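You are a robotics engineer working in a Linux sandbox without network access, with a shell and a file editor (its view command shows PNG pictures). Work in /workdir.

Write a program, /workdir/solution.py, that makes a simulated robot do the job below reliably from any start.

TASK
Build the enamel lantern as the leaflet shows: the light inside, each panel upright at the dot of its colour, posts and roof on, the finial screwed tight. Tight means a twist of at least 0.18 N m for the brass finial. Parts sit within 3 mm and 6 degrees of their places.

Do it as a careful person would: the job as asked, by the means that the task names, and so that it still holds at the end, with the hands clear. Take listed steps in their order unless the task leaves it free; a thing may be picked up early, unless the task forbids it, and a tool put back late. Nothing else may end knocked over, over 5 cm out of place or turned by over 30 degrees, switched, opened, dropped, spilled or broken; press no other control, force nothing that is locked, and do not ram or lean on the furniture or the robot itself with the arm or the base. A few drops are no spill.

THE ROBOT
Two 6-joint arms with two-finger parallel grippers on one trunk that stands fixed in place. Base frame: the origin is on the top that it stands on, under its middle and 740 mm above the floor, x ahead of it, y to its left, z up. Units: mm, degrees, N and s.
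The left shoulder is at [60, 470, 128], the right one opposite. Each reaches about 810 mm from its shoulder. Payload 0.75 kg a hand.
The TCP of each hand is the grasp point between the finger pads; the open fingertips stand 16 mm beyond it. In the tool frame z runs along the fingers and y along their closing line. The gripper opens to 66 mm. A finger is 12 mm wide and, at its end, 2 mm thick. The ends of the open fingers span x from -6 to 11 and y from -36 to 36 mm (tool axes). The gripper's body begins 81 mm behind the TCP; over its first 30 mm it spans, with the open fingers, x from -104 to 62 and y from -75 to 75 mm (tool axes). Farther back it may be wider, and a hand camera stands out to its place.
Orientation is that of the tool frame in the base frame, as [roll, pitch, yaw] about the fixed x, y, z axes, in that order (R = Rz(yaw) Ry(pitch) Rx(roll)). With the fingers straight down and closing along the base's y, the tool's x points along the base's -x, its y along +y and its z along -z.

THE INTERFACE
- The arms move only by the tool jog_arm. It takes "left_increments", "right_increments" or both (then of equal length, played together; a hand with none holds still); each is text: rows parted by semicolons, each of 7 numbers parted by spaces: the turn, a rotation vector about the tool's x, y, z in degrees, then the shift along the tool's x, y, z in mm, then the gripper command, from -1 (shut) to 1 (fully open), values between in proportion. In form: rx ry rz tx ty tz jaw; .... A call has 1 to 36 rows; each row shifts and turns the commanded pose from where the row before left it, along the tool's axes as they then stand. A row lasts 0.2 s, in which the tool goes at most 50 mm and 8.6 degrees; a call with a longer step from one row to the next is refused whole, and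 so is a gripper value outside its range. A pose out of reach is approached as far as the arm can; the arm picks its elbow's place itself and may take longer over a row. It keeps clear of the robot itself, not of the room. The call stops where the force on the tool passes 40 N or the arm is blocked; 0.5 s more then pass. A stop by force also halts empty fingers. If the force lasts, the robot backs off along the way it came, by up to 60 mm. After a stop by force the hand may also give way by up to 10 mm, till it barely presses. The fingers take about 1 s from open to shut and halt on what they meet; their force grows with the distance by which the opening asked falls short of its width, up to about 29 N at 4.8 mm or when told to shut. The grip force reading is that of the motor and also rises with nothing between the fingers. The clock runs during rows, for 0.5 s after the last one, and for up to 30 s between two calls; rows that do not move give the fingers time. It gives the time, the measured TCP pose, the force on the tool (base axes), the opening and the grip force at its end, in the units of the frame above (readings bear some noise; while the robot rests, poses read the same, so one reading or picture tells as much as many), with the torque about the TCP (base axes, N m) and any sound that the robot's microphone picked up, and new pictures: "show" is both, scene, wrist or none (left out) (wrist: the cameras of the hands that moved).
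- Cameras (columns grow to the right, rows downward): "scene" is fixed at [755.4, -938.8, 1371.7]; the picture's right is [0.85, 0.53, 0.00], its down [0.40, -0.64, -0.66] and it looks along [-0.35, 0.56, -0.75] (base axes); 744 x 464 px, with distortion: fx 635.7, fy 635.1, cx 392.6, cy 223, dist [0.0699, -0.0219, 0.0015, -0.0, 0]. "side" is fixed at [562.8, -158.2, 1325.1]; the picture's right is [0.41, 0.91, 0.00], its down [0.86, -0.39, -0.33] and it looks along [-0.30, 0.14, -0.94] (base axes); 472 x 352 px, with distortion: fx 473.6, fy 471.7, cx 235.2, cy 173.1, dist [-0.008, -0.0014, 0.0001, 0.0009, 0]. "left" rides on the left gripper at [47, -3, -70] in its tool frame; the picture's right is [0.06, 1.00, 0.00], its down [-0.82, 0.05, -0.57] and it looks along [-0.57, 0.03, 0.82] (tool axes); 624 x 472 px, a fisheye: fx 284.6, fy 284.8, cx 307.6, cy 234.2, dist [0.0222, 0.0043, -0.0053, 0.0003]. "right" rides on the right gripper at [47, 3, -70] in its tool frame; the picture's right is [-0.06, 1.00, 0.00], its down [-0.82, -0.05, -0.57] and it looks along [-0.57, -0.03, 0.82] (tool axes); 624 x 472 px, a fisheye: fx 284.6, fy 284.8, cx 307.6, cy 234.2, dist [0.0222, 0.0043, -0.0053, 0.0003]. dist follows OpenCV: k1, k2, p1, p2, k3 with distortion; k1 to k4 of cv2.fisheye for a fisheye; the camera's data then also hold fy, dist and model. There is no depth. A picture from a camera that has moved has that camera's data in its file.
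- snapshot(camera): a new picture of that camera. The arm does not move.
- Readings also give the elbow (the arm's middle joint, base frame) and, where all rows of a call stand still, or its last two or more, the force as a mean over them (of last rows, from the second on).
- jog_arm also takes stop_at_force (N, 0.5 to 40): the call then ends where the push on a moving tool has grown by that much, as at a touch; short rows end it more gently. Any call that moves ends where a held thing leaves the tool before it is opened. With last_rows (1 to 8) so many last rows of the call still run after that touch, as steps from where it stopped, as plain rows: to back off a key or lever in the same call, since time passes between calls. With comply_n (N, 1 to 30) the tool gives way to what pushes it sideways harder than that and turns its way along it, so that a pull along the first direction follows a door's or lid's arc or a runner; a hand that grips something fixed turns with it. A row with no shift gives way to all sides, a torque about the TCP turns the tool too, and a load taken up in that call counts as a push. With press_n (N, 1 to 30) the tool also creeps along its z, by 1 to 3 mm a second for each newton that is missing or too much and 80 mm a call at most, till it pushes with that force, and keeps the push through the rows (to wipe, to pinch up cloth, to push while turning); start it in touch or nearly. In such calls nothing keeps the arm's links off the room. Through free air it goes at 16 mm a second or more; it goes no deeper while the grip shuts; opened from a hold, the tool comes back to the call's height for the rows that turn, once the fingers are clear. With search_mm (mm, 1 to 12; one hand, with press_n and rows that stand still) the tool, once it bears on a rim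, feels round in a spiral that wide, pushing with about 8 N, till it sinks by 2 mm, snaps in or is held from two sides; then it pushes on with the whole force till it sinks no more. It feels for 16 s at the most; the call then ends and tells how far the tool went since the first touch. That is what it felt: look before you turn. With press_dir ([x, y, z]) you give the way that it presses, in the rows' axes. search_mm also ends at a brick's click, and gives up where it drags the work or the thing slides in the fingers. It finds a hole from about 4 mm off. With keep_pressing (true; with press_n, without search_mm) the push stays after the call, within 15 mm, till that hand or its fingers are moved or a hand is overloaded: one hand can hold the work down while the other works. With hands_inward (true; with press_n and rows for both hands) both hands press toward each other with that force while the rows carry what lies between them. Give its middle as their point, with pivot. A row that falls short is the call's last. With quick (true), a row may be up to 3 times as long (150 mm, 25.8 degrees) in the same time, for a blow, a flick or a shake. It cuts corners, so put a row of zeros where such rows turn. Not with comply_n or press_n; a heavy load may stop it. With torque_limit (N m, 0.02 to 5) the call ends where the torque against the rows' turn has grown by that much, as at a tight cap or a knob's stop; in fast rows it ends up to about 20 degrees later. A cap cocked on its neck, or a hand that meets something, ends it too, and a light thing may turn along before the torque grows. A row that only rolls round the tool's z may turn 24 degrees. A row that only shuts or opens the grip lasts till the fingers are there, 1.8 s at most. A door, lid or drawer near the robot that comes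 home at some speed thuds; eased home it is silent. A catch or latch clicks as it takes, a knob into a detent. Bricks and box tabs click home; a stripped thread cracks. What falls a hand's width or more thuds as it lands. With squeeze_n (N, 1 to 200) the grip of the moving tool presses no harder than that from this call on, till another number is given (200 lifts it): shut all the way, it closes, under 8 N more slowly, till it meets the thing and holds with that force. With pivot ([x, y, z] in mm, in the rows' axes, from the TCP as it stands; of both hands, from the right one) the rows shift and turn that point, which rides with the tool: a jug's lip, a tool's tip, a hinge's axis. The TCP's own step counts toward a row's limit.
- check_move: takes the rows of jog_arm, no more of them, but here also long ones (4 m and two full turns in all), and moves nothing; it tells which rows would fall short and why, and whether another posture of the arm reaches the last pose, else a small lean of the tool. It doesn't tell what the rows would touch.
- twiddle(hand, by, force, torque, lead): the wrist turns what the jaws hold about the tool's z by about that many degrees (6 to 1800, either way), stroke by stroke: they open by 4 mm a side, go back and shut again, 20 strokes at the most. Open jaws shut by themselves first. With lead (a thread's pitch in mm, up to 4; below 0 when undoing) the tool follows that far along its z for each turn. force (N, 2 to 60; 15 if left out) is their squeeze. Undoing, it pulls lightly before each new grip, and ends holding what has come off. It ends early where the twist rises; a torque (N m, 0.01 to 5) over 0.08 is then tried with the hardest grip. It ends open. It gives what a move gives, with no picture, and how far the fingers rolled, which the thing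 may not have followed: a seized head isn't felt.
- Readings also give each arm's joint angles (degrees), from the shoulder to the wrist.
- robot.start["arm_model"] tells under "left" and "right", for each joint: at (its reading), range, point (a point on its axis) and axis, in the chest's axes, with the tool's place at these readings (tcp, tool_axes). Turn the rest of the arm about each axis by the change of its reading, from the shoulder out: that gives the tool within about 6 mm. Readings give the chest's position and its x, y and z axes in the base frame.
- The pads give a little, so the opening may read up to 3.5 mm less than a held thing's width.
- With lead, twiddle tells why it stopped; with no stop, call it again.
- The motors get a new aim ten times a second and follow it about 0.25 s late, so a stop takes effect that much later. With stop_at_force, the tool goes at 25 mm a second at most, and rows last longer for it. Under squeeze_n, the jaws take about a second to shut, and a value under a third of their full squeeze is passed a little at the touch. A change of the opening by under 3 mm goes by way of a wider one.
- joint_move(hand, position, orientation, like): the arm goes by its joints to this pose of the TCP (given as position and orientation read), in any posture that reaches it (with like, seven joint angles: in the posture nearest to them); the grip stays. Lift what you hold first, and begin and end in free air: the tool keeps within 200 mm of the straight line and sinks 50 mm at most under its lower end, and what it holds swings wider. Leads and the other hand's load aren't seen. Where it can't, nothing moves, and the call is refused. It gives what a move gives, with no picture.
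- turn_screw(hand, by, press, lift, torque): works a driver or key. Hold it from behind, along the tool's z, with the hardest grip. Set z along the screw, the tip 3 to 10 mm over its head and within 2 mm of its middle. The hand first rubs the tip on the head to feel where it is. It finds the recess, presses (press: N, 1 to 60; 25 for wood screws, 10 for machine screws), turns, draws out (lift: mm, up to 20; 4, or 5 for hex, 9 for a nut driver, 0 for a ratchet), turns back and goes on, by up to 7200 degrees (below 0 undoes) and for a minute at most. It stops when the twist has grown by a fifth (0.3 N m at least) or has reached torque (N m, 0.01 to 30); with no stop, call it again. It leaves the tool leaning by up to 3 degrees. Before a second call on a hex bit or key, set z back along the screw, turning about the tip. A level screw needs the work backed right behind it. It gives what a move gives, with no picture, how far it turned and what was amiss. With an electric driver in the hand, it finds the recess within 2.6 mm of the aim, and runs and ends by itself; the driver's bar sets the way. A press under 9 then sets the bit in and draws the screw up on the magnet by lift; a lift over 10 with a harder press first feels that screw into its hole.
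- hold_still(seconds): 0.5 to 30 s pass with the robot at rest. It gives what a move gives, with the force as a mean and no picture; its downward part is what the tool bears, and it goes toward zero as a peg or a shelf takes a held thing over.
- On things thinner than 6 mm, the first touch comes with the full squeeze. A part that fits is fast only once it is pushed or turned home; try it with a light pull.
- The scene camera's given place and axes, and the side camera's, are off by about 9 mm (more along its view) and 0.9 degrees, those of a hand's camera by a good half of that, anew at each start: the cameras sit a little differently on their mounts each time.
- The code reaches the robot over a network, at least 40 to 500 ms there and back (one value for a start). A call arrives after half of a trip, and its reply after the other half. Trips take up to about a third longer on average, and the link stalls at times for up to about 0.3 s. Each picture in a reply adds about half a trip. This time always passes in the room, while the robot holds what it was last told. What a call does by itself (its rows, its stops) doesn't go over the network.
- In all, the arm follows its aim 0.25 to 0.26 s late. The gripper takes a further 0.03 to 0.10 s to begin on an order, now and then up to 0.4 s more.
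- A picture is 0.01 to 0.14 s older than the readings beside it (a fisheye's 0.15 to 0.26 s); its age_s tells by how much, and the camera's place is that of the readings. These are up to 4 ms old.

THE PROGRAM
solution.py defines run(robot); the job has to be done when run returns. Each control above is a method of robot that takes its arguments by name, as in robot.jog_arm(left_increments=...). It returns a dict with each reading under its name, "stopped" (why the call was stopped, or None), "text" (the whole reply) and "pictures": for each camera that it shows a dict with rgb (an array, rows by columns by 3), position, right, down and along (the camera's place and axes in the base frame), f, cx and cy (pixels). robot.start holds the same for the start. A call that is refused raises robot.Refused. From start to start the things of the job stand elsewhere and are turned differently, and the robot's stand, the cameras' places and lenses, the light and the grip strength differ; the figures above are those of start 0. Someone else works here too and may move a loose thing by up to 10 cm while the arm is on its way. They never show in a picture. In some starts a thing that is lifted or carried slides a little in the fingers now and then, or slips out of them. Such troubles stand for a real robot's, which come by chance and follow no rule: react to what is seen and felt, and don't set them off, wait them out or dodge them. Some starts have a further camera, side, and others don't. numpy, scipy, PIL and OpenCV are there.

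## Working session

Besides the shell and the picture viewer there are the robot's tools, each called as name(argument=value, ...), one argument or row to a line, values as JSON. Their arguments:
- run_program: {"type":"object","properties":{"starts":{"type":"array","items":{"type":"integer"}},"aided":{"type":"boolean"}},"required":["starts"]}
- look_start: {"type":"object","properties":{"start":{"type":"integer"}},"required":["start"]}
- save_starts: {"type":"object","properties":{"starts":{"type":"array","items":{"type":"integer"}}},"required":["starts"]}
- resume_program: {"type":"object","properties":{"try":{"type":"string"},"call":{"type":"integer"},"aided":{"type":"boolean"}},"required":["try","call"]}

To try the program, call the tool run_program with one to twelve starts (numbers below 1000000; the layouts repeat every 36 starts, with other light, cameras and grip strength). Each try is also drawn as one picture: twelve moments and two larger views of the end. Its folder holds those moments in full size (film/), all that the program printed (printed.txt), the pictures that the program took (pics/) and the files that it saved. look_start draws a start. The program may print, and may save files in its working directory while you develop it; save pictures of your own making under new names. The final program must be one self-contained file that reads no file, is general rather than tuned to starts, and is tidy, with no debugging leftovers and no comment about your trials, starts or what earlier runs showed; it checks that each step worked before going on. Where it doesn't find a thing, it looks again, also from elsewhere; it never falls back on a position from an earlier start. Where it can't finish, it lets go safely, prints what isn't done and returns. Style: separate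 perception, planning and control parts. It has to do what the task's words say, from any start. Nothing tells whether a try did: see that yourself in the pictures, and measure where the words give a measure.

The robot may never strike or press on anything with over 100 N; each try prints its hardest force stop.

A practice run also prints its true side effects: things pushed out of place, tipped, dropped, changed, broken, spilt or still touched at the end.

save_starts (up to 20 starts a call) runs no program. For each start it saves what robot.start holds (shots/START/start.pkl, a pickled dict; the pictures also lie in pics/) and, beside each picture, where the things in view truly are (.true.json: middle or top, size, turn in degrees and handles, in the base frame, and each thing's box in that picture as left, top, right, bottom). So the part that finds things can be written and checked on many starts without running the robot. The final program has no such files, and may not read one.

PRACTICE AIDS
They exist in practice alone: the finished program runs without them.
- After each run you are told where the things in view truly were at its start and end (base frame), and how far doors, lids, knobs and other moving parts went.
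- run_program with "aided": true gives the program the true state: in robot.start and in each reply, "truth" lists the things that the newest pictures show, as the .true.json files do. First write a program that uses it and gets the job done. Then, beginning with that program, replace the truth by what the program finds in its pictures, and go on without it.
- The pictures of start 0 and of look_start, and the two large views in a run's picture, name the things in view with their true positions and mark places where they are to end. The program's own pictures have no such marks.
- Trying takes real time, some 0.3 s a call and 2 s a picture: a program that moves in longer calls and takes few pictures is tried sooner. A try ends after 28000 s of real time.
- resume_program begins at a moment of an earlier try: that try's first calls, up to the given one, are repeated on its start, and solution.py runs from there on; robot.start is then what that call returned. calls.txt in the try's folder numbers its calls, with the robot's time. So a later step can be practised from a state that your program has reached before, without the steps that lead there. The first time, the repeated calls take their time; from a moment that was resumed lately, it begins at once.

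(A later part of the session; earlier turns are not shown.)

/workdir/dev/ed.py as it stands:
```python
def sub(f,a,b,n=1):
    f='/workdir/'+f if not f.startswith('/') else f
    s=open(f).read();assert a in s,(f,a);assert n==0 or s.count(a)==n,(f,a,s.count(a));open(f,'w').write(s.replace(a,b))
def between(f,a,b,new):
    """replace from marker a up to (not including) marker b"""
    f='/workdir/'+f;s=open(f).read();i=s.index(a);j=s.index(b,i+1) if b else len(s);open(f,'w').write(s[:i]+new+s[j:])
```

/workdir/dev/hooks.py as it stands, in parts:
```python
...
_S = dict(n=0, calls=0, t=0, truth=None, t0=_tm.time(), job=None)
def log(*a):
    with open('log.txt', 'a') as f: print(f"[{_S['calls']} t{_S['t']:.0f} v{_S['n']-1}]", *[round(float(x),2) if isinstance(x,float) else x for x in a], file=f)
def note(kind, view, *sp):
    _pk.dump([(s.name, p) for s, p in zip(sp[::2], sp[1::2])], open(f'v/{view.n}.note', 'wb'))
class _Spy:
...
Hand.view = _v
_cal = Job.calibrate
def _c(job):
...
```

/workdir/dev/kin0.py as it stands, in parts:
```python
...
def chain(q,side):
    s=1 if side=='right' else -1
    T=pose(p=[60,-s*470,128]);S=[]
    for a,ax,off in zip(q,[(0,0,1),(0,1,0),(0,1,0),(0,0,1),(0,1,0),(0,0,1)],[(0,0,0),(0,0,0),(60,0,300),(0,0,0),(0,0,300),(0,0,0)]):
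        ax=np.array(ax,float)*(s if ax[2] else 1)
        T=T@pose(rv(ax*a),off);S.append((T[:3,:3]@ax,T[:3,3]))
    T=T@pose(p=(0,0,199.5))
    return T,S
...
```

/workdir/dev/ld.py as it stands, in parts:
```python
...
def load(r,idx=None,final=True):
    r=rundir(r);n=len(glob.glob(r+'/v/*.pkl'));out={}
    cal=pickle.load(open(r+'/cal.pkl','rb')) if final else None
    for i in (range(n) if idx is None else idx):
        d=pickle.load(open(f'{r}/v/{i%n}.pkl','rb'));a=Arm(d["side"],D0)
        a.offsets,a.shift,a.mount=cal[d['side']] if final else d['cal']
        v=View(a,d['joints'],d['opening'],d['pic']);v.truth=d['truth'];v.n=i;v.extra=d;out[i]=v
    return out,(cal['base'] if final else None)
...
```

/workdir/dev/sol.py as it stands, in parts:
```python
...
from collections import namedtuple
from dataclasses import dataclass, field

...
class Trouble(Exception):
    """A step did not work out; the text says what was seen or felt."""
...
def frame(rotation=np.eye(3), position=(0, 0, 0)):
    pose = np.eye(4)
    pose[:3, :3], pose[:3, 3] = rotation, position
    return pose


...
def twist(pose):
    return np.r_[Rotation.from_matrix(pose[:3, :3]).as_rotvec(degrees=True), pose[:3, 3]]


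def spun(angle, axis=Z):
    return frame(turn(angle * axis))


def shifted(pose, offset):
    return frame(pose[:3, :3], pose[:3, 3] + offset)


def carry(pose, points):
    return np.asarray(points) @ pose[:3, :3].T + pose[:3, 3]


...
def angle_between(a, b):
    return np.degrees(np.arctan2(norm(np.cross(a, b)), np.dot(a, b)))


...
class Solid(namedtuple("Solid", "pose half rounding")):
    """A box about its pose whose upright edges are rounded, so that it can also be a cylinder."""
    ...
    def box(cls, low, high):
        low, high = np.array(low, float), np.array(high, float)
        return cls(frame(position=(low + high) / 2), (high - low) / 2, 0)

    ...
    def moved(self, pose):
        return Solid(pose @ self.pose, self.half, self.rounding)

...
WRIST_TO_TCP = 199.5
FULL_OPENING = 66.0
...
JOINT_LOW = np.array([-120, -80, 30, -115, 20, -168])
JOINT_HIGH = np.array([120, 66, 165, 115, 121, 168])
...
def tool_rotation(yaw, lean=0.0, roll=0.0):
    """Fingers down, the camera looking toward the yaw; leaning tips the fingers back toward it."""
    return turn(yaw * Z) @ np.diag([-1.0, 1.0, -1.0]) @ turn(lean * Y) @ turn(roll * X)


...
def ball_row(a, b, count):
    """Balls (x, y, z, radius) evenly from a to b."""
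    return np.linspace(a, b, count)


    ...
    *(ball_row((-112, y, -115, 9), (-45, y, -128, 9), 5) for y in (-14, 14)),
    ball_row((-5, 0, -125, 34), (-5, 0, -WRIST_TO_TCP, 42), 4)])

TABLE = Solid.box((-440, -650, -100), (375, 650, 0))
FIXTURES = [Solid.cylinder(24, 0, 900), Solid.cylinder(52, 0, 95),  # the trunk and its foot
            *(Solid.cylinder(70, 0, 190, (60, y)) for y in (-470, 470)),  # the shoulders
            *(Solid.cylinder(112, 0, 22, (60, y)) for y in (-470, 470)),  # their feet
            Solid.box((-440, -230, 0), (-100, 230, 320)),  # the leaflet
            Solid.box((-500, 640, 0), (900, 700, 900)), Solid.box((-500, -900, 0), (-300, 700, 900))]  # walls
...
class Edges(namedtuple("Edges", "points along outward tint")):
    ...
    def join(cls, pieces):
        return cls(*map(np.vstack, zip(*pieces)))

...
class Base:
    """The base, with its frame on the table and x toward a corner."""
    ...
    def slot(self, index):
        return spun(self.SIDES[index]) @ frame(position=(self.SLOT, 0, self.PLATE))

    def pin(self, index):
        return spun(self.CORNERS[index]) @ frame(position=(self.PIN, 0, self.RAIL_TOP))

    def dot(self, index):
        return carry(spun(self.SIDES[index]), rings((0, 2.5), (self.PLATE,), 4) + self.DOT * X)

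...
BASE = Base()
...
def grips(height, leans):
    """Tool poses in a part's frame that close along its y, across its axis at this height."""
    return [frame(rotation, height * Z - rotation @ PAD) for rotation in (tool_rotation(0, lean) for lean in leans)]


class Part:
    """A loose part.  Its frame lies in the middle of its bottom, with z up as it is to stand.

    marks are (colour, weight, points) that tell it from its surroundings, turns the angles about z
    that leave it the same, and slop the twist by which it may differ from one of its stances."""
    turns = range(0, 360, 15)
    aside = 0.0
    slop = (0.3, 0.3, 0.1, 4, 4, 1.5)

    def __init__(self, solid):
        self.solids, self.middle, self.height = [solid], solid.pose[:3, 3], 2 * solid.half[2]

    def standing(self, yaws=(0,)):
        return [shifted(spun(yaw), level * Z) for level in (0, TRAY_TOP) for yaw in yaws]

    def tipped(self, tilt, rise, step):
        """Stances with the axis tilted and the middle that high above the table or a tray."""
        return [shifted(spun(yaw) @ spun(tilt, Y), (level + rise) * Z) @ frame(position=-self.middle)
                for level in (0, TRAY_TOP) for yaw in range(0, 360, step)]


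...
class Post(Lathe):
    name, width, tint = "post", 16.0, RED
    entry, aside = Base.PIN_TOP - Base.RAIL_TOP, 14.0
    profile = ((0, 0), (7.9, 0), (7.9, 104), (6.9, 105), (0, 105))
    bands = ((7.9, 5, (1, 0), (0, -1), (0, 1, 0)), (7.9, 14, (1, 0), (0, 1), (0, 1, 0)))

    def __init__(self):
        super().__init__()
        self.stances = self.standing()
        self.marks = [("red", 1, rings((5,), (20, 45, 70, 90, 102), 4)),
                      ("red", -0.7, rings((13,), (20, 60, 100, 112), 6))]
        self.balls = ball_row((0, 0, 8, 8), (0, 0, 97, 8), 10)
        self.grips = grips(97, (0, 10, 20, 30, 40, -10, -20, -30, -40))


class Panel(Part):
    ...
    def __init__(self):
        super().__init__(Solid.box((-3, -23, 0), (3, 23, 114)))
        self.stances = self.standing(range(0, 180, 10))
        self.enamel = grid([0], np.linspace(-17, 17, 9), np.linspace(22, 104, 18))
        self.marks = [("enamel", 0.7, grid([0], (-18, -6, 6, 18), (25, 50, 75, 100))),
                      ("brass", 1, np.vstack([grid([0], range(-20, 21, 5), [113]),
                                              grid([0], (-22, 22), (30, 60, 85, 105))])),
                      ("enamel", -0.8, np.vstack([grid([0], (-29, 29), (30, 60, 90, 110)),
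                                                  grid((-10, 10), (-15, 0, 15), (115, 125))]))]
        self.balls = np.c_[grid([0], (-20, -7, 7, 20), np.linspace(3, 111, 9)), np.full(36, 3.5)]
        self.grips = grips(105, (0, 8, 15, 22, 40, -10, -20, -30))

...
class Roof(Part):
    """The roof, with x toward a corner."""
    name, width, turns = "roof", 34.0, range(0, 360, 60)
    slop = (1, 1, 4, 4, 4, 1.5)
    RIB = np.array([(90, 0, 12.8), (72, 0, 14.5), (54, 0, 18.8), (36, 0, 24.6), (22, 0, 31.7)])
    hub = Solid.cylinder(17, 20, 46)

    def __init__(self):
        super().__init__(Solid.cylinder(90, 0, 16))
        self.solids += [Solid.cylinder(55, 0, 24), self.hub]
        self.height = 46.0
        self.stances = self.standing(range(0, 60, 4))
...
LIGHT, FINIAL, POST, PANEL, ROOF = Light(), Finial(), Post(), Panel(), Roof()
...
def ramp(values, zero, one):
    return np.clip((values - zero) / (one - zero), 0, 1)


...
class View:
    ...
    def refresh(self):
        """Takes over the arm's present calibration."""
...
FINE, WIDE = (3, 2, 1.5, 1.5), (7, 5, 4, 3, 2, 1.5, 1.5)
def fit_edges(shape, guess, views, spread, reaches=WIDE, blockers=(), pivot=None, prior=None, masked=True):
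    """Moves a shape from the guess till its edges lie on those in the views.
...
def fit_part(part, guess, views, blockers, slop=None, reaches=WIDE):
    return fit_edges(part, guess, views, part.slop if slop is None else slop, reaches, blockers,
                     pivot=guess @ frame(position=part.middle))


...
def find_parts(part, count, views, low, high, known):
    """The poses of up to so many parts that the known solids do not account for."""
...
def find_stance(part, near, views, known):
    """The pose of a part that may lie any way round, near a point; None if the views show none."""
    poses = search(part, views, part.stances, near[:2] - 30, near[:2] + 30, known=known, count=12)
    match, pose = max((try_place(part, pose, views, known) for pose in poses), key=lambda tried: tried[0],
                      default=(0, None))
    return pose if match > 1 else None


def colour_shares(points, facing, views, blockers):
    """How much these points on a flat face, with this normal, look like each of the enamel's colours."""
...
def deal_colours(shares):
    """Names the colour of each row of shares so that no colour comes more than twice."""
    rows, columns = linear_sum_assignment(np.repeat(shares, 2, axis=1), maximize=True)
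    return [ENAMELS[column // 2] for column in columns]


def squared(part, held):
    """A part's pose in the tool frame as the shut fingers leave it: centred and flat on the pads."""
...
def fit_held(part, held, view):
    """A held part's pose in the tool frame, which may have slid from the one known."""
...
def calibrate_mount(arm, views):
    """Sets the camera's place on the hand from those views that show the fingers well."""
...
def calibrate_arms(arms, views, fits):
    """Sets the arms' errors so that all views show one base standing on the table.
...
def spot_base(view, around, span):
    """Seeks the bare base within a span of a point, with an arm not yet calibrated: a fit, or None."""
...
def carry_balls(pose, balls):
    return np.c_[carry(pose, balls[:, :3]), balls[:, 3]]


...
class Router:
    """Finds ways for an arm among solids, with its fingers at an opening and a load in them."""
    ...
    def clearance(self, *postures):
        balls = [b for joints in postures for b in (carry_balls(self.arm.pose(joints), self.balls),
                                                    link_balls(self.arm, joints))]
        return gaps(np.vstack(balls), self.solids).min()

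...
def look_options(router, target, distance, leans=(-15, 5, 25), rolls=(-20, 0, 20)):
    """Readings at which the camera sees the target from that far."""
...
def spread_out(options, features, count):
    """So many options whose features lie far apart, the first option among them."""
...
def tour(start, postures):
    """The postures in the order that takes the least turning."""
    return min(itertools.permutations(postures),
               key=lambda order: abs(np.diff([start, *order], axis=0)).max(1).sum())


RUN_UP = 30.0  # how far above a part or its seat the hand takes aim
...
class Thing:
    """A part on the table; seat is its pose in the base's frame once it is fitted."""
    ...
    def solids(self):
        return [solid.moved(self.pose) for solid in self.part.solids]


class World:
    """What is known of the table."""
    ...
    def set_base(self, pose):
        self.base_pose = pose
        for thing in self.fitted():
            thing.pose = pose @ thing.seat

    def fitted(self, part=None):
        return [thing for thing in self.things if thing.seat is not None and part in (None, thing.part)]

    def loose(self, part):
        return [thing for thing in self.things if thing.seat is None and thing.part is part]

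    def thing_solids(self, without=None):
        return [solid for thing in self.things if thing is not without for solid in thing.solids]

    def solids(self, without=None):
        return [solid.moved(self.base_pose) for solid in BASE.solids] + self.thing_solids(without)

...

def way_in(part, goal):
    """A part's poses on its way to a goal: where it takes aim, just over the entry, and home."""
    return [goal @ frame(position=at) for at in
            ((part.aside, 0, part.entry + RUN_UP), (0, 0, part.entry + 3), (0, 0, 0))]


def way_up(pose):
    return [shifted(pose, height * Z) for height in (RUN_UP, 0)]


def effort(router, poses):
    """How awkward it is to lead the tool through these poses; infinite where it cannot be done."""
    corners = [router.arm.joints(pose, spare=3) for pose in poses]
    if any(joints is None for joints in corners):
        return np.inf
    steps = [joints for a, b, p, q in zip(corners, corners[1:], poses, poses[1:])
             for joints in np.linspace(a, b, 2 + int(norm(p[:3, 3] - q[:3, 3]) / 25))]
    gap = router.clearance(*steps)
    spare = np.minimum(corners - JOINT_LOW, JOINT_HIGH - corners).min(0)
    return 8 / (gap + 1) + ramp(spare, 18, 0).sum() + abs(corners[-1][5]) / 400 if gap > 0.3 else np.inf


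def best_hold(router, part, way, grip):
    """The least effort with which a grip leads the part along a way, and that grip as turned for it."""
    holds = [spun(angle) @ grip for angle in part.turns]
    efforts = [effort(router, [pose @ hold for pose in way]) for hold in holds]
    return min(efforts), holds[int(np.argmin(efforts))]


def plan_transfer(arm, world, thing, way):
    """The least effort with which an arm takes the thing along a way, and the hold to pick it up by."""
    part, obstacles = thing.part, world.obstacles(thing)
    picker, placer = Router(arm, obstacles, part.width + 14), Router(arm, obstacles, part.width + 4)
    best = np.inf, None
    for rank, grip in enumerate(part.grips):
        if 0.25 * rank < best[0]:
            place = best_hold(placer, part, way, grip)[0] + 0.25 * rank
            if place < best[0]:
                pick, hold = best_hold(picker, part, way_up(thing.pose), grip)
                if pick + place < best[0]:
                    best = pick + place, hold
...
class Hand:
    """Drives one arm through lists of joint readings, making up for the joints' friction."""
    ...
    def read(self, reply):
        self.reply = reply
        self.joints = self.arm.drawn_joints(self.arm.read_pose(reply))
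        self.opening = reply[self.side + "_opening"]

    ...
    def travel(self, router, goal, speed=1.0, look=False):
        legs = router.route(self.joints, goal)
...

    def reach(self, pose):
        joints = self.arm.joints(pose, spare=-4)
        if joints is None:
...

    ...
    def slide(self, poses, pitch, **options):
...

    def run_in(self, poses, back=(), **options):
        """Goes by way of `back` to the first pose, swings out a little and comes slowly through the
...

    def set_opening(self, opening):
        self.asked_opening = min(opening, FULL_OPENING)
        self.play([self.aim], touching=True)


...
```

View /workdir/start0/pics/000_scene.png

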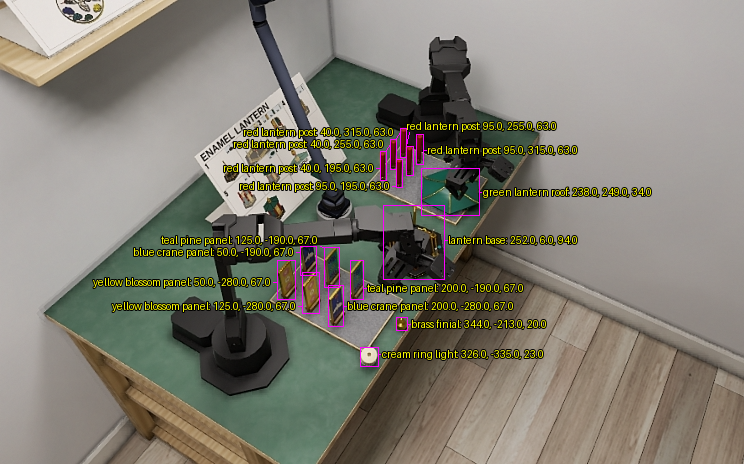

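```bash
cd /workdir; ls pics | head -50; ls runs; ls runs/012_start6; cat runs/012_start6/log.txt | cut -c1-150 | tail -32; tail -3 runs/012_start6/replies.txt | cut -c1-900; tail -3 runs/012_start6/calls.txt | cut -c1-200
```

```text
m.png
m1.png
m2.png
003_start11
004_start11
005_start11
005_start3
006_start11
006_start20
006_start3
007_start22
007_start29
007_start4
008_start25
009_start16
009_start24
009_start3
009_start7
010_start24
010_start28
010_start5
011_start0
011_start4
012_start0
012_start16
012_start6
cal.pkl
calls.txt
film
film.png
log.txt
pics
printed.txt
replies.txt
solution.py
v
[41 t182 v35] plans [np.float64(2.89), np.float64(2.93)]
[42 t187 v36] pick teal panel 0.61 64.78 [ 0.01  1.76 -0.44 -1.94 -0.38 -1.  ]
[43 t192 v36]  at grasp [ 0.55  0.6   0.06  0.83 -0.09  3.46]
[44 t194 v36]  opening 45.1 32.7
[45 t197 v37]   lifted 0.59 73.2 [-2.92  0.87  0.36] [-0.09 -0.18 -0.07]
[45 t197 v37]  insert teal panel 1.54 [ 71.23  39.81  48.15   2.73  84.92 -10.27]
[46 t203 v38]   held 0.65 69.78 [ 19.18   0.61 111.89] [ 1.99 -0.13 -0.81]
[46 t203 v38]   base 0.84 202.99 [ 0.01  0.06 -0.    0.12 -0.36 -0.23]
[47 t210 v39]   rehearsed [-0.   -0.06 -0.4   0.63  0.3  13.4 ]
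[47 t210 v39]   held 0.58 68.32 [ 21.27   0.81 111.67] [ 1.82 -0.15 -0.65]
[47 t210 v39]   base 0.71 97.35 [-0.05  0.11 -0.19 -0.28 -0.07  0.41]
[47 t210 v39]   seen [ 0.11  0.97 -0.02 -1.27  0.62 13.01]
[48 t218 v40]   tried [ 0.02 -0.03 -0.01 -1.03  0.2   6.91] [4.0, 12.4, 3.6]
[48 t218 v40]   held 0.71 75.2 [ 19.85   0.75 111.82] [ 1.93 -0.15 -0.76]
[48 t218 v40]   base 0.59 67.29 [-0.05  0.05  0.28  0.05 -0.05  0.19]
[48 t218 v40]   seen [-0.   -0.87 -0.49  0.34 -0.09  6.88]
[49 t220 v41]   home [ 0.06  0.35  0.09 -1.06  0.1  -1.46] [-3.4, -12.3, -3.8]
[49 t220 v41]   held 0.6 68.22 [ 20.32   0.75 111.71] [ 1.96 -0.14 -0.8 ]
[49 t220 v41]   base 0.0 0 [ 0.   -0.   -0.   -0.03 -0.02 -0.06]
[49 t220 v41] EXC py", line 1528, in build
    self.install(right, [panel for panel in world.loose(PANEL) if panel.colour == world.dots[k]], BASE.slot(k))
    ~~~~~~~~~~~~^^^^^^^^^^^^^^^^^^^^^^^^^^^^^^^^^^^^^^^^^^^^^^^^^^^^^^^^^^^^^^^^^^^^^^^^^^^^^^^^^^^^^^^^^^^^^^^
  File "solution.py", line 1519, in install
    self.insert(hand, things[best], self.pick(hand, things[best], plans[best][1]), seat)
    ~~~~~~~~~~~^^^^^^^^^^^^^^^^^^^^^^^^^^^^^^^^^^^^^^^^^^^^^^^^^^^^^^^^^^^^^^^^^^^^^^^^^
  File "solution.py", line 1503, in insert
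    held = self.measure(view, thing, held)
  File "solution.py", line 1464, in measure
    raise Trouble("the base is not where it was")
<run_path>.Trouble: the base is not where it was

[49 t220 v41] END real 452
47 jog_arm {'show': 'wrist'} t: 210.0 | left_position: [295.6, 427.4, 263.7] | left_orientation: [179.3, 0.3, 119.6] | left_force: [0.9, 0.6, -0.4] | left_mean force: [0.09, 0.23, 0.09] | left_ft_torque: [0.0, -0.03, -0.02] | left_opening: 66.0 | left_grasp_force: 0.1 | left_joint angles: [10.5, -22.7, 0.0, 105.9, -0.2, 96.2, -50.0] | left_elbow: [-0.5, 479.8, 428.7] | right_position: [232.3, 66.2, 146.1] | right_orientation: [178.4, 8.2, -99.0] | right_force: [5.4, 15.8, 2.1] | right_mean force: [5.46, 15.33, 2.19] | right_ft_torque: [-0.12, 0.0, 0.0] | right_opening: 45.1 | right_grasp_force: 32.9 | right_joint angles: [71.1, 39.5, 0.0, 46.2, 3.0, 86.5, -10.0] | right_elbow: [137.2, -247.6, 318.8] | right joints allow a turn about the tool's z of: [180.0, -160.0] | chest position: [0.1, -0.2, 127.9] | chest axes: [[1.0, 0.0, 0.0], [0.0, 1.0, 0.0], [0.0, 0.0, 1.0]]
48 jog_arm {'show': 'wrist'} t: 218.1 | left_position: [295.6, 427.4, 263.7] | left_orientation: [179.3, 0.3, 119.6] | left_force: [-0.8, -0.6, 1.0] | left_mean force: [0.09, -0.04, 0.06] | left_ft_torque: [-0.01, 0.01, -0.01] | left_opening: 66.0 | left_grasp_force: 0.0 | left_joint angles: [10.5, -22.7, 0.0, 105.9, -0.2, 96.2, -50.0] | left_elbow: [-0.5, 479.8, 428.7] | right_position: [232.3, 64.5, 140.0] | right_orientation: [178.5, 9.2, -99.1] | right_force: [4.0, 12.4, 3.6] | right_mean force: [4.34, 12.63, 3.51] | right_ft_torque: [-0.28, 0.1, -0.06] | right_opening: 45.1 | right_grasp_force: 33.4 | right_joint angles: [71.1, 37.9, 0.0, 50.3, 3.1, 83.0, -10.2] | right_elbow: [135.5, -248.7, 328.2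] | right joints allow a turn about the tool's z of: [180.0, -160.0] | chest position: [0.1, -0.2, 127.9] | chest axes: [[1.0, 0.0, 0.0], [0.0, 1.0, 0.0], [0.0, 0.0, 1.0]]
49 jog_arm {'show': 'wrist'} t: 220.5 | left_position: [295.6, 427.4, 263.7] | left_orientation: [179.3, 0.3, 119.6] | left_force: [0.2, 1.0, 0.5] | left_mean force: [0.05, 0.12, -0.09] | left_ft_torque: [-0.02, -0.01, -0.03] | left_opening: 66.0 | left_grasp_force: 0.1 | left_joint angles: [10.5, -22.7, 0.0, 105.9, -0.2, 96.2, -50.0] | left_elbow: [-0.5, 479.8, 428.7] | right_position: [232.4, 65.5, 131.7] | right_orientation: [178.4, 8.0, -98.5] | right_force: [-3.4, -12.3, -3.8] | right_mean force: [-3.89, -12.2, -3.65] | right_ft_torque: [0.18, 0.01, -0.05] | right_opening: 45.1 | right_grasp_force: 33.0 | right_joint angles: [71.1, 39.3, 0.0, 49.3, 3.1, 83.8, -10.7] | right_elbow: [135.0, -247.9, 320.7] | right joints allow a turn about the tool's z of: [180.0, -160.0] | chest position: [0.1, -0.2, 127.9] | chest axes: [[1.0, 0.0, 0.0], [0.0, 1.0, 0.0], [0.0, 0.0, 1.0]]
47 210.0 s jog_arm
48 218.1 s jog_arm
49 220.5 s jog_arm
```

```bash
cd /workdir; cat > build.py <<'EOF'
import glob,sys,re
src=''.join(open(f).read() for f in sorted(glob.glob('/workdir/src/*.py'))).rstrip()+'\n'
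clean=''.join(l for l in src.splitlines(True) if not re.match(r'\s*(log|note|mark)\(',l))
open('/workdir/dev/sol.py','w').write(clean)
compile(clean,'sol.py','exec')
if len(sys.argv)>1:
    if sys.argv[1]=='final': src=clean
    else:
        src+='\n\n'+open('/workdir/dev/hooks.py').read()
        for a in sys.argv[1:]:
            if '=' in a: src+='\n'+a+'\n'
            elif a!='dev': src+='\n\n'+open(f'/workdir/dev/{a}.py').read()
    open('/workdir/solution.py','w').write(src)
    compile(src,'solution.py','exec')
print(clean.count('\n'),'lines')
EOF
git mv 2>/dev/null; mv src/70_job.py dev/old_job.py
python3 - <<'EOF'
import sys; sys.path.insert(0,'/workdir/dev')
from ed import *
sub('src/10_geometry.py','from dataclasses import dataclass, field','from dataclasses import dataclass')
sub('src/20_robot.py','''    ball_row((-5, 0, -125, 34), (-5, 0, -WRIST_TO_TCP, 42), 4)])
''','''    ball_row((-5, 0, -125, 34), (-5, 0, -WRIST_TO_TCP, 42), 4)]) + [0, 0, 0, 3]
''')
sub('src/35_parts.py','''    turns = range(0, 360, 15)
    aside = 0.0
''','''    turns = range(0, 360, 15)
    aside, release = 0.0, 0.0
''')
sub('src/35_parts.py','entry, aside = Base.PIN_TOP - Base.RAIL_TOP, 14.0','entry, aside, release = Base.PIN_TOP - Base.RAIL_TOP, 14.0, 12.0')
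sub('src/35_parts.py','grips(97, (0, 10, 20, 30, 40, -10, -20, -30, -40))','grips(97, (0, -10, 8, 15, 40, 45, -20, -30, -40))')
sub('src/35_parts.py','grips(105, (0, 8, 15, 22, 40, -10, -20, -30))','grips(105, (0, 8, -10, 15, 40, 45, -20, 22, -30))')
sub('src/35_parts.py','''    name, width, turns = "roof", 34.0, range(0, 360, 60)
''','''    name, width, turns = "roof", 34.0, range(0, 360, 30)
    entry = 63.0
''')
between('src/50_planning.py','def way_in(part, goal)',None,'''def way_in(part, goal):
    """A part's poses on its way to a goal: where it takes aim, just over the entry, and where it is let go."""
    return [goal @ frame(position=at) for at in
            ((part.aside, 0, part.entry + RUN_UP), (0, 0, part.entry + 3), (0, 0, part.release))]


def way_down(pose):
    return [shifted(pose, height * Z) for height in (RUN_UP, 0)]


def effort(router, poses, slack):
    """How awkward it is to lead the tool through these poses; infinite where it cannot be done with
    that much slack, in degrees at the joints and in tenths of it in mm round the hand."""
    corners = []
    for pose in poses:
        corners.append(router.arm.joints(pose, spare=slack))
        if corners[-1] is None:
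            return np.inf
    steps = [joints for a, b, p, q in zip(corners, corners[1:], poses, poses[1:])
             for joints in np.linspace(a, b, 2 + int(norm(p[:3, 3] - q[:3, 3]) / 20))]
    gap = router.clearance(*steps)
    spare = np.minimum(corners - JOINT_LOW, JOINT_HIGH - corners).min(0)
    if gap <= max(0.3 * slack, -0.5):
        return np.inf
    return 8 / (gap + 1) + ramp(spare, 18, 0).sum() + abs(corners[-1][5]) / 400


def best_hold(router, turns, way, grip, slack=5.0):
    """The least effort with which a grip leads a part along a way, and that grip as turned for it."""
    holds = [spun(angle) @ grip for angle in turns]
    efforts = [effort(router, [pose @ hold for pose in way], slack) for hold in holds]
    return min(efforts), holds[int(np.argmin(efforts))]


def plan_transfer(arm, world, thing, way):
    """The least effort with which an arm takes the thing along a way, and the hold to pick it up by."""
    part, obstacles = thing.part, world.obstacles(thing)
    picker, placer = Router(arm, obstacles, part.width + 14), Router(arm, obstacles, part.width + 4)
    best = np.inf, None
    for rank, grip in enumerate(part.grips):
        if 0.25 * rank < best[0]:
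            place = best_hold(placer, part.turns, way, grip)[0] + 0.25 * rank
            if place < best[0]:
                pick, hold = best_hold(picker, part.turns, way_down(thing.pose), grip)
                if pick + place < best[0]:
                    best = pick + place, hold
    return best


''')
sub('src/60_control.py','''    def set_opening(self''','''    def arrive(self, router, pose):
        """Travels to a pose and comes the last of the way slowly from above; returns the view there."""
        goal = self.reach(pose)
        above = self.arm.joints(shifted(pose, 10 * Z), spare=-3)
        if above is None or router.clearance(above) < min(router.clearance(goal), 4):
            return self.travel(router, goal, look=True)
        self.travel(router, above)
        return self.run_in([self.arm.pose(above), pose], look=True)

    def set_opening(self''')
EOF
cat > src/70_survey.py <<'EOF'
UNSEEN = Solid.box((-100, -420, 0), (400, 420, 195))  # where things may stand before they are found
HALVES = {"right": ((-60, -440), (360, 40)), "left": ((-60, -40), (360, 440))}
KIT = ((PANEL, "right", 6), (POST, "left", 6), (ROOF, "left", 1), (LIGHT, "right", 1), (FINIAL, "right", 1))
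HOLDER = Solid.box((-10, -22, -10), (10, 22, 15))


class Surveyor:
    """Takes the cameras round and keeps the world up to date with what they see."""

    def __init__(self, hands, world):
        self.hands, self.world, self.overviews = hands, world, {}

    def router(self, hand):
        return Router(hand.arm, [TABLE, *FIXTURES, UNSEEN], FULL_OPENING)

    def park(self, hand):
        pose = frame(tool_rotation(60 * hand.arm.sign), (300, -430 * hand.arm.sign, 260))
        router = self.router(hand) if not self.world.things else Router(hand.arm, self.world.obstacles(), hand.asked_opening)
        hand.travel(router, hand.arm.joints(pose))

    def glimpse_base(self, hand):
        """Finds the base roughly; the view that shows it, and its pose there."""
        router = self.router(hand)
        for target in ((230, 0, 20), (170, 60, 20), (280, -60, 20), (170, -60, 20), (280, 60, 20)):
            options = look_options(router, np.array(target, float), 330, leans=(0, 15))
            view = hand.travel(router, min(options, key=lambda q: abs(q - hand.joints).max()), look=True)
            fit = spot_base(view, np.array(target), 150)
            if fit:
                return view, fit.pose
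        raise Trouble("the base is nowhere to be seen")

    def sight_base(self, hand, views):
        """Looks at the base from several sides; also sets the camera's mount."""
        first, pose = self.glimpse_base(hand)
        router = self.router(hand)
        options = [first.joints] + look_options(router, np.r_[pose[:2, 3], 20], 325)
        postures = spread_out(options, np.array(options) * [3, 1, 1, 1.5, 1, 0.5], 6)[1:]
        seen = [first] + [hand.travel(router, joints, look=True) for joints in tour(hand.joints, postures)]
        calibrate_mount(hand.arm, views + seen)
        fits = [spot_base(view, pose[:3, 3], 70) for view in seen]
        return [(view, fit) for view, fit in zip(seen, fits) if fit]

    def calibrate(self):
        starts = {side: [hand.view()] for side, hand in self.hands.items()}
        for side, hand in self.hands.items():
            calibrate_mount(hand.arm, starts[side])
        self.park(self.hands["left"])
        found = []
        for side, hand in self.hands.items():
            found += self.sight_base(hand, starts[side])
            self.overviews[side] = self.look_over(hand)
            self.park(hand)
        pose, errors = calibrate_arms([hand.arm for hand in self.hands.values()], *zip(*found))
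        log('cal', errors, twist(pose))
        self.world.set_base(pose)
        self.read_dots([view for view, _ in found])
        for view in itertools.chain(*self.overviews.values()):
            view.refresh()

    def read_dots(self, views):
        pose, blockers = self.world.base_pose, [BASE.rod.moved(self.world.base_pose), *self.world.thing_solids()]
        self.world.dots = deal_colours([colour_shares(carry(pose, BASE.dot(k)), Z, views, blockers) for k in range(6)])

    def look_over(self, hand):
        """Views of the arm's half of the table."""
        router, postures = self.router(hand), []
        for x in (110, 240):
            options = look_options(router, np.array([x, -245.0 * hand.arm.sign, 50]), 330, leans=(-20, 0, 20))
            options.sort(key=lambda joints: abs(joints - hand.joints).max())
            postures += spread_out(options, [(hand.arm.pose(q) @ hand.arm.mount)[:3, 3] for q in options], 3)
        return [hand.travel(router, joints, look=True) for joints in tour(hand.joints, postures)]

    def take_stock(self):
        world = self.world
        for part, side, count in KIT:
            poses = find_parts(part, count, self.overviews[side], *HALVES[side], world.solids())
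            if len(poses) < count:
                raise Trouble(f"a {part.name} is nowhere to be seen")
            world.things += [Thing(part, pose) for pose in poses]
        panels = world.loose(PANEL)
        shares = [colour_shares(carry(panel.pose, PANEL.enamel), panel.pose[:3, 0], self.overviews["right"],
                                world.solids(panel)) for panel in panels]
        for panel, colour in zip(panels, deal_colours(shares)):
            panel.colour = colour
            world.clutter.append(HOLDER.moved(panel.pose))
        log('stock', *[f"\n   {t} {carry(t.pose, t.part.middle)} {t.pose[:3, 2]}" for t in world.things])

    def inspect(self, hand, thing):
        """Looks at a thing that may lie any way round from near by, and from three sides."""
        middle = carry(thing.pose, thing.part.middle)
        router = Router(hand.arm, self.world.obstacles(), hand.asked_opening)
        options = look_options(router, middle, 180, leans=(-25, 0, 20), rolls=(-25, 0, 25))
        options.sort(key=lambda joints: abs(joints - hand.joints).max())
        postures = spread_out(options, [(hand.arm.pose(q) @ hand.arm.mount)[:3, 3] for q in options], 3)
        views = [hand.travel(router, joints, look=True) for joints in tour(hand.joints, postures)]
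        pose = find_stance(thing.part, middle, views, self.world.solids(thing))
        if pose is None:
            raise Trouble(f"the {thing} is not where it was")
        thing.pose = pose
        log('inspect', thing, carry(pose, thing.part.middle), pose[:3, 2])


EOF
cat > src/80_fitting.py <<'EOF'
class Fitter:
    """Moves parts: from where they are into a hand, and from there to the table or to their seats."""

    def __init__(self, hand, world):
        self.hand, self.world = hand, world
        self.thing, self.held = None, None  # what is in the hand, and its pose in the tool frame

    def router(self):
        hand, thing = self.hand, self.thing
        if thing is None:
            return Router(hand.arm, self.world.obstacles(), hand.asked_opening)
        return Router(hand.arm, self.world.obstacles(thing), thing.part.width, carry_balls(self.held, thing.part.balls))

    def pick(self, thing, hold):
        """Takes the thing by this hold and lifts it."""
        hand, part = self.hand, thing.part
        hand.asked_opening = min(part.width + 14, FULL_OPENING)
        view = hand.arrive(self.router(), way_down(thing.pose @ hold)[0])
        fit = fit_part(part, thing.pose, [view], self.world.solids(thing), reaches=(12, 9, *WIDE))
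        note('pick', view, part, fit.pose)
        log('pick', thing, fit.share, fit.support, twist(inv(thing.pose) @ fit.pose))
        if fit.share < 0.4:
            raise Trouble(f"the {thing} is not where it was")
        thing.pose = fit.pose
        hand.run_in(way_down(thing.pose @ hold))
        log('  at grasp', twist(inv(thing.pose @ hold) @ hand.pose))
        hand.set_opening(0)
        self.thing, self.held = thing, squared(part, inv(hand.pose) @ thing.pose)
        self.check_grip()
        self.see_load(hand.slide([shifted(hand.pose, RUN_UP * Z)], 5, look=True))

    def check_grip(self):
        if abs(self.hand.opening - self.thing.part.width + 1) > 4:
            thing, self.thing = self.thing, None
            raise Trouble(f"the {thing} is not in the fingers")

    def see_load(self, view):
        """Finds how the load lies in the hand."""
        self.check_grip()
        fit = fit_held(self.thing.part, self.held, view)
        note('held', view, self.thing.part, view.tool @ fit.pose)
        log('  held', self.hand.opening, fit.share, fit.support, fit.pose[:3, 3], twist(inv(self.held) @ fit.pose))
        if fit.share < 0.4:
            raise Trouble(f"the {self.thing} does not lie in the hand as it should")
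        self.held, self.thing.pose = fit.pose, view.tool @ fit.pose

    def see_base(self, view):
        """Finds the base anew, so that it is known as this hand sees it here."""
        world = self.world
        fit = fit_edges(BASE, world.base_pose, [view], [0.4, 0.4, 1, 3, 3, 2], (9, *WIDE), world.thing_solids())
        note('base', view, *([self.thing.part, self.thing.pose] if self.thing else []), BASE, fit.pose)
        log('  base', fit.share, fit.support, twist(inv(world.base_pose) @ fit.pose))
        if fit.share > 0.5 and fit.support > 25:
            world.set_base(fit.pose)
            return True
        return False

    def insert(self, seat):
        """Carries the load to its seat in the base and leads it in."""
        hand, world, thing, part = self.hand, self.world, self.thing, self.thing.part
        placer = Router(hand.arm, world.obstacles(thing), part.width + 4)
        for slack in (4, 0, -2):
            cost, hold = best_hold(placer, part.turns, way_in(part, world.base_pose @ seat), inv(self.held), slack)
            if np.isfinite(cost):
                break
        else:
            raise Trouble(f"the {thing} cannot be led in as it is held")
        spin = hold @ self.held
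        log(' insert', thing, cost, slack, hand.reach(world.base_pose @ seat @ hold), angle_between(hold[:3, 2], -Z))

        def tool(x, z):
            return world.base_pose @ seat @ frame(position=(x, 0, z)) @ spin @ inv(self.held)

        def miss():
            return twist(inv(world.base_pose @ seat) @ hand.pose @ self.held @ inv(spin))

        def measure(view):
            self.see_load(view)
            seen = self.see_base(view)
            log('   seen', miss())
            return seen

        def way(*ends):
            return [tool(part.aside, part.entry + RUN_UP), tool(0, part.entry + 3), *ends]

        if not measure(hand.travel(self.router(), hand.reach(way()[0]), look=True)):
            raise Trouble("the base is not where it was")
        for attempt in range(5):
            view = hand.run_in(way(), look=True)
            log('   rehearsed', miss())
            measure(view)
            view = hand.run_in(way(tool(0, part.entry - 8)), touching=True, look=True)
            log('   tried', miss(), hand.reply[hand.side + '_force'])
            measure(view)
            if miss()[5] < part.entry - 3:
                break
        else:
            raise Trouble(f"the {thing} does not go in")
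        view = hand.slide([tool(0, part.release or -3)], 5, touching=True, look=True)
        log('   home', miss(), hand.reply[hand.side + '_force'])
        measure(view)
        hand.set_opening(part.width + 5)
        thing.seat, thing.pose, self.thing = seat @ spin, world.base_pose @ seat @ spin, None
        view = hand.slide([shifted(hand.pose, RUN_UP * Z)], 5, look=True)
        self.see_base(view)
        fit = fit_part(part, thing.pose, [view], world.thing_solids(thing), [2, 2, 2, 1, 1, 4], (12, 9, *WIDE))
        note('done', view, part, fit.pose, BASE, world.base_pose)
        log('  RELEASED', fit.share, fit.support, twist(inv(thing.pose) @ fit.pose))


EOF
cat > src/90_job.py <<'EOF'
# ----------------------------------------------------------------------------------------------
# The job
# ----------------------------------------------------------------------------------------------

class Job:
    def __init__(self, robot):
        self.hands = {side: Hand(robot, side) for side in ("right", "left")}
        self.world = World()
        self.surveyor = Surveyor(self.hands, self.world)
        self.fitters = {side: Fitter(hand, self.world) for side, hand in self.hands.items()}

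    def install(self, side, things, seat):
        mark(self)
        hand = self.hands[side]
        plans = [plan_transfer(hand.arm, self.world, thing, way_in(thing.part, self.world.base_pose @ seat)) for thing in things]
        best = int(np.argmin([cost for cost, _ in plans]))
        log('plans', np.array([c for c, _ in plans]))
        if np.isinf(plans[best][0]):
            raise Trouble(f"the {things[0]} cannot be brought to its place")
        self.fitters[side].pick(things[best], plans[best][1])
        self.fitters[side].insert(seat)

    def far_first(self, side, seats):
        far = max(range(6), key=lambda k: norm((self.world.base_pose @ seats(k))[:2, 3] - self.hands[side].arm.shoulder[:2]))
        return (far + np.array([0, 1, -1, 2, -2, 3])) % 6

    def is_open(self, seat):
        return all(norm(thing.seat[:3, 3] - seat[:3, 3]) > 1 for thing in self.world.fitted())

    def build(self):
        world, right = self.world, self.hands["right"]
        for light in world.loose(LIGHT):
            self.surveyor.inspect(right, light)
            self.install("right", [light], frame(position=BASE.PLATE * Z))
        for k in self.far_first("right", BASE.slot):
            if self.is_open(BASE.slot(k)):
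                self.install("right", [panel for panel in world.loose(PANEL) if panel.colour == world.dots[k]], BASE.slot(k))
        self.surveyor.park(right)
        for k in self.far_first("left", BASE.pin):
            if self.is_open(BASE.pin(k)):
                self.install("left", world.loose(POST), BASE.pin(k))
        mark(self)


def run(robot):
    job = Job(robot)
    job.surveyor.calibrate()
    job.surveyor.take_stock()
    job.build()
EOF
python3 - <<'EOF'
import sys; sys.path.insert(0,'/workdir/dev')
from ed import *
between('dev/hooks.py','_cal = Job.calibrate',None,'''_cal = Surveyor.calibrate
def _c(s):
    _cal(s)
    _pk.dump({k: (h.arm.offsets, h.arm.shift, h.arm.mount) for k, h in s.hands.items()} | {'base': s.world.base_pose}, open('cal.pkl', 'wb'))
Surveyor.calibrate = _c
_PARTS = {p.name: p for p in (LIGHT, FINIAL, POST, PANEL, ROOF)}
def mark(job):
    w = job.world
    st = dict(hands={k: (h.arm.offsets, h.arm.shift, h.arm.mount, h.aim, h.slack, h.asked_opening) for k, h in job.hands.items()},
              base=w.base_pose, dots=w.dots, clutter=[tuple(s) for s in w.clutter],
              things=[dict(vars(t), part=t.part.name) for t in w.things], calls=_S['calls'],
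              loads={k: (w.things.index(f.thing), f.held) for k, f in job.fitters.items() if f.thing})
    _os.makedirs('m', exist_ok=True); _pk.dump(st, open(f"m/{_S['calls']}.pkl", 'wb')); log('MARK')
def restore(job, st):
    w = job.world
    for k, h in job.hands.items(): h.arm.offsets, h.arm.shift, h.arm.mount, h.aim, h.slack, h.asked_opening = st['hands'][k]
    w.base_pose, w.dots, w.clutter = st['base'], st['dots'], [Solid(*s) for s in st['clutter']]
    w.things = [Thing(**dict(t, part=_PARTS[t['part']])) for t in st['things']]
    for k, (i, held) in st['loads'].items(): job.fitters[k].thing, job.fitters[k].held = w.things[i], held
    _S['calls'] = st['calls']
    _pk.dump({k: (h.arm.offsets, h.arm.shift, h.arm.mount) for k, h in job.hands.items()} | {'base': w.base_pose}, open('cal.pkl', 'wb'))
RESUME = None
def resumed(job): job.build()
_run = run
def run(robot):
    try:
        if RESUME:
            r, c = RESUME.split(':')
            robot = _Spy(robot); s0 = _pk.load(open('/workdir/shots/0/start.pkl', 'rb'))
            real = robot.start; robot.start = s0
            job = Job(robot); robot.start = real
            for h in job.hands.values(): h.read(real)
            restore(job, _pk.load(open(f'/workdir/runs/{r}/m/{c}.pkl', 'rb')))
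            resumed(job)
        else: _run(_Spy(robot))
    except Trouble as e: log('TROUBLE', e)
    except Exception: log('EXC', _tb.format_exc()[-700:])
    log('END real', round(_tm.time() - _S['t0']), 'cpu', round(_tm.process_time()))
''')
EOF
python3 build.py dev
```

```text
1594 lines
```

run_program(
  starts=[4,6,0],
)

```text
start 4: the program ran to its end; ended at 439 s after 102 calls; force stops 0; side effects: lantern panel4 on the floor; picture: runs/013_start4/film.png
truly, at the start (base frame, mm): lantern base middle [278.0, -9.0, 94.0], turned 65.0 degrees; blue crane panel middle [200.0, -280.0, 67.0], turned 90.0 degrees; teal pine panel middle [125.0, -190.0, 67.0], turned 90.0 degrees; yellow blossom panel middle [50.0, -280.0, 67.0], turned 90.0 degrees; blue crane panel middle [50.0, -190.0, 67.0], turned 90.0 degrees; teal pine panel middle [200.0, -190.0, 67.0], turned 90.0 degrees; yellow blossom panel middle [125.0, -280.0, 67.0], turned 90.0 degrees; red lantern post middle [95.0, 195.0, 63.0], turned 90.0 degrees; red lantern post middle [95.0, 255.0, 63.0], turned 90.0 degrees; red lantern post middle [95.0, 315.0, 63.0], turned 90.0 degrees; red lantern post middle [40.0, 195.0, 63.0], turned 90.0 degrees; red lantern post middle [40.0, 255.0, 63.0], turned 90.0 degrees; red lantern post middle [40.0, 315.0, 63.0], turned 90.0 degrees; cream ring light middle [296.0, -363.0, 19.0], turned -105.0 degrees; green lantern roof middle [261.0, 280.0, 34.0], turned -5.0 degrees; brass finial middle [296.0, -162.0, 30.0], turned -134.0 degrees
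truly, at the end (base frame, mm): lantern base middle [278.0, -9.0, 94.0], turned 65.0 degrees; blue crane panel middle [272.0, 49.0, 75.0], turned -175.0 degrees; teal pine panel middle [232.0, 12.0, 75.0], turned -115.0 degrees; yellow blossom panel middle [50.0, -280.0, 67.0], turned 90.0 degrees; blue crane panel middle [285.0, -72.0, 75.0], turned -175.0 degrees; teal pine panel middle [779.0, -127.0, -737.0], turned 178.0 degrees; yellow blossom panel middle [320.0, 21.0, 75.0], turned -55.0 degrees; red lantern post middle [95.0, 195.0, 63.0], turned 90.0 degrees; red lantern post middle [95.0, 255.0, 63.0], turned 90.0 degrees; red lantern post middle [95.0, 315.0, 63.0], turned 90.0 degrees; red lantern post middle [40.0, 195.0, 63.0], turned 90.0 degrees; red lantern post middle [40.0, 255.0, 63.0], turned 90.0 degrees; red lantern post middle [40.0, 315.0, 63.0], turned 90.0 degrees; cream ring light middle [278.0, -9.0, 37.0], turned 47.0 degrees; green lantern roof middle [261.0, 280.0, 34.0], turned -5.0 degrees; brass finial middle [296.0, -162.0, 30.0], turned -134.0 degrees

start 6: the program ran to its end; ended at 442 s after 114 calls; force stops 0; side effects: lantern post0 is still touched; picture: runs/013_start6/film.png
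truly, at the start (base frame, mm): lantern base middle [222.0, 13.0, 94.0], turned -10.0 degrees; blue crane panel middle [200.0, -280.0, 67.0], turned 90.0 degrees; teal pine panel middle [125.0, -190.0, 67.0], turned 90.0 degrees; yellow blossom panel middle [50.0, -280.0, 67.0], turned 90.0 degrees; blue crane panel middle [50.0, -190.0, 67.0], turned 90.0 degrees; teal pine panel middle [200.0, -190.0, 67.0], turned 90.0 degrees; yellow blossom panel middle [125.0, -280.0, 67.0], turned 90.0 degrees; red lantern post middle [95.0, 195.0, 63.0], turned 90.0 degrees; red lantern post middle [95.0, 255.0, 63.0], turned 90.0 degrees; red lantern post middle [95.0, 315.0, 63.0], turned 90.0 degrees; red lantern post middle [40.0, 195.0, 63.0], turned 90.0 degrees; red lantern post middle [40.0, 255.0, 63.0], turned 90.0 degrees; red lantern post middle [40.0, 315.0, 63.0], turned 90.0 degrees; cream ring light middle [246.0, -259.0, 29.0], turned 144.0 degrees; green lantern roof middle [220.0, 255.0, 34.0], turned 90.0 degrees; brass finial middle [327.0, -126.0, 20.0], turned 134.0 degrees
truly, at the end (base frame, mm): lantern base middle [222.0, 12.0, 94.0], turned -10.0 degrees; blue crane panel middle [276.0, 32.0, 75.0], turned 110.0 degrees; teal pine panel middle [213.0, -40.0, 75.0], turned 170.0 degrees; yellow blossom panel middle [266.0, -24.0, 75.0], turned 50.0 degrees; blue crane panel middle [174.0, -5.0, 75.0], turned 110.0 degrees; teal pine panel middle [232.0, 69.0, 75.0], turned 170.0 degrees; yellow blossom panel middle [178.0, 49.0, 75.0], turned -130.0 degrees; red lantern post middle [95.0, 196.0, 95.0], turned 90.0 degrees; red lantern post middle [95.0, 255.0, 63.0], turned 90.0 degrees; red lantern post middle [95.0, 315.0, 63.0], turned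 90.0 degrees; red lantern post middle [40.0, 195.0, 63.0], turned 90.0 degrees; red lantern post middle [40.0, 255.0, 63.0], turned 90.0 degrees; red lantern post middle [40.0, 315.0, 63.0], turned 90.0 degrees; cream ring light middle [221.0, 12.0, 37.0], turned 67.0 degrees; green lantern roof middle [220.0, 255.0, 34.0], turned 90.0 degrees; brass finial middle [327.0, -126.0, 20.0], turned 134.0 degrees

start 0: the program ran to its end; ended at 240 s after 55 calls; force stops 0; side effects: lantern panel5 is still touched; lantern panel5 does not stay where it was left; picture: runs/013_start0/film.png
truly, at the start (base frame, mm): lantern base middle [252.0, 6.0, 94.0], turned -56.0 degrees; blue crane panel middle [200.0, -280.0, 67.0], turned 90.0 degrees; teal pine panel middle [125.0, -190.0, 67.0], turned 90.0 degrees; yellow blossom panel middle [50.0, -280.0, 67.0], turned 90.0 degrees; blue crane panel middle [50.0, -190.0, 67.0], turned 90.0 degrees; teal pine panel middle [200.0, -190.0, 67.0], turned 90.0 degrees; yellow blossom panel middle [125.0, -280.0, 67.0], turned 90.0 degrees; red lantern post middle [95.0, 195.0, 63.0], turned 90.0 degrees; red lantern post middle [95.0, 255.0, 63.0], turned 90.0 degrees; red lantern post middle [95.0, 315.0, 63.0], turned 90.0 degrees; red lantern post middle [40.0, 195.0, 63.0], turned 90.0 degrees; red lantern post middle [40.0, 255.0, 63.0], turned 90.0 degrees; red lantern post middle [40.0, 315.0, 63.0], turned 90.0 degrees; cream ring light middle [326.0, -335.0, 23.0], turned 49.0 degrees; green lantern roof middle [238.0, 249.0, 34.0], turned -3.0 degrees; brass finial middle [344.0, -213.0, 20.0], turned -120.0 degrees
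truly, at the end (base frame, mm): lantern base middle [252.0, 7.0, 94.0], turned -56.0 degrees; blue crane panel middle [200.0, -280.0, 67.0], turned 90.0 degrees; teal pine panel middle [125.0, -190.0, 67.0], turned 90.0 degrees; yellow blossom panel middle [50.0, -280.0, 67.0], turned 90.0 degrees; blue crane panel middle [50.0, -190.0, 67.0], turned 90.0 degrees; teal pine panel middle [200.0, -190.0, 67.0], turned 90.0 degrees; yellow blossom panel middle [246.0, 105.0, 101.0], turned 4.0 degrees; red lantern post middle [95.0, 195.0, 63.0], turned 90.0 degrees; red lantern post middle [95.0, 255.0, 63.0], turned 90.0 degrees; red lantern post middle [95.0, 315.0, 63.0], turned 90.0 degrees; red lantern post middle [40.0, 195.0, 63.0], turned 90.0 degrees; red lantern post middle [40.0, 255.0, 63.0], turned 90.0 degrees; red lantern post middle [40.0, 315.0, 63.0], turned 90.0 degrees; cream ring light middle [252.0, 6.0, 37.0], turned -78.0 degrees; green lantern roof middle [238.0, 249.0, 34.0], turned -3.0 degrees; brass finial middle [344.0, -213.0, 20.0], turned -120.0 degrees
```

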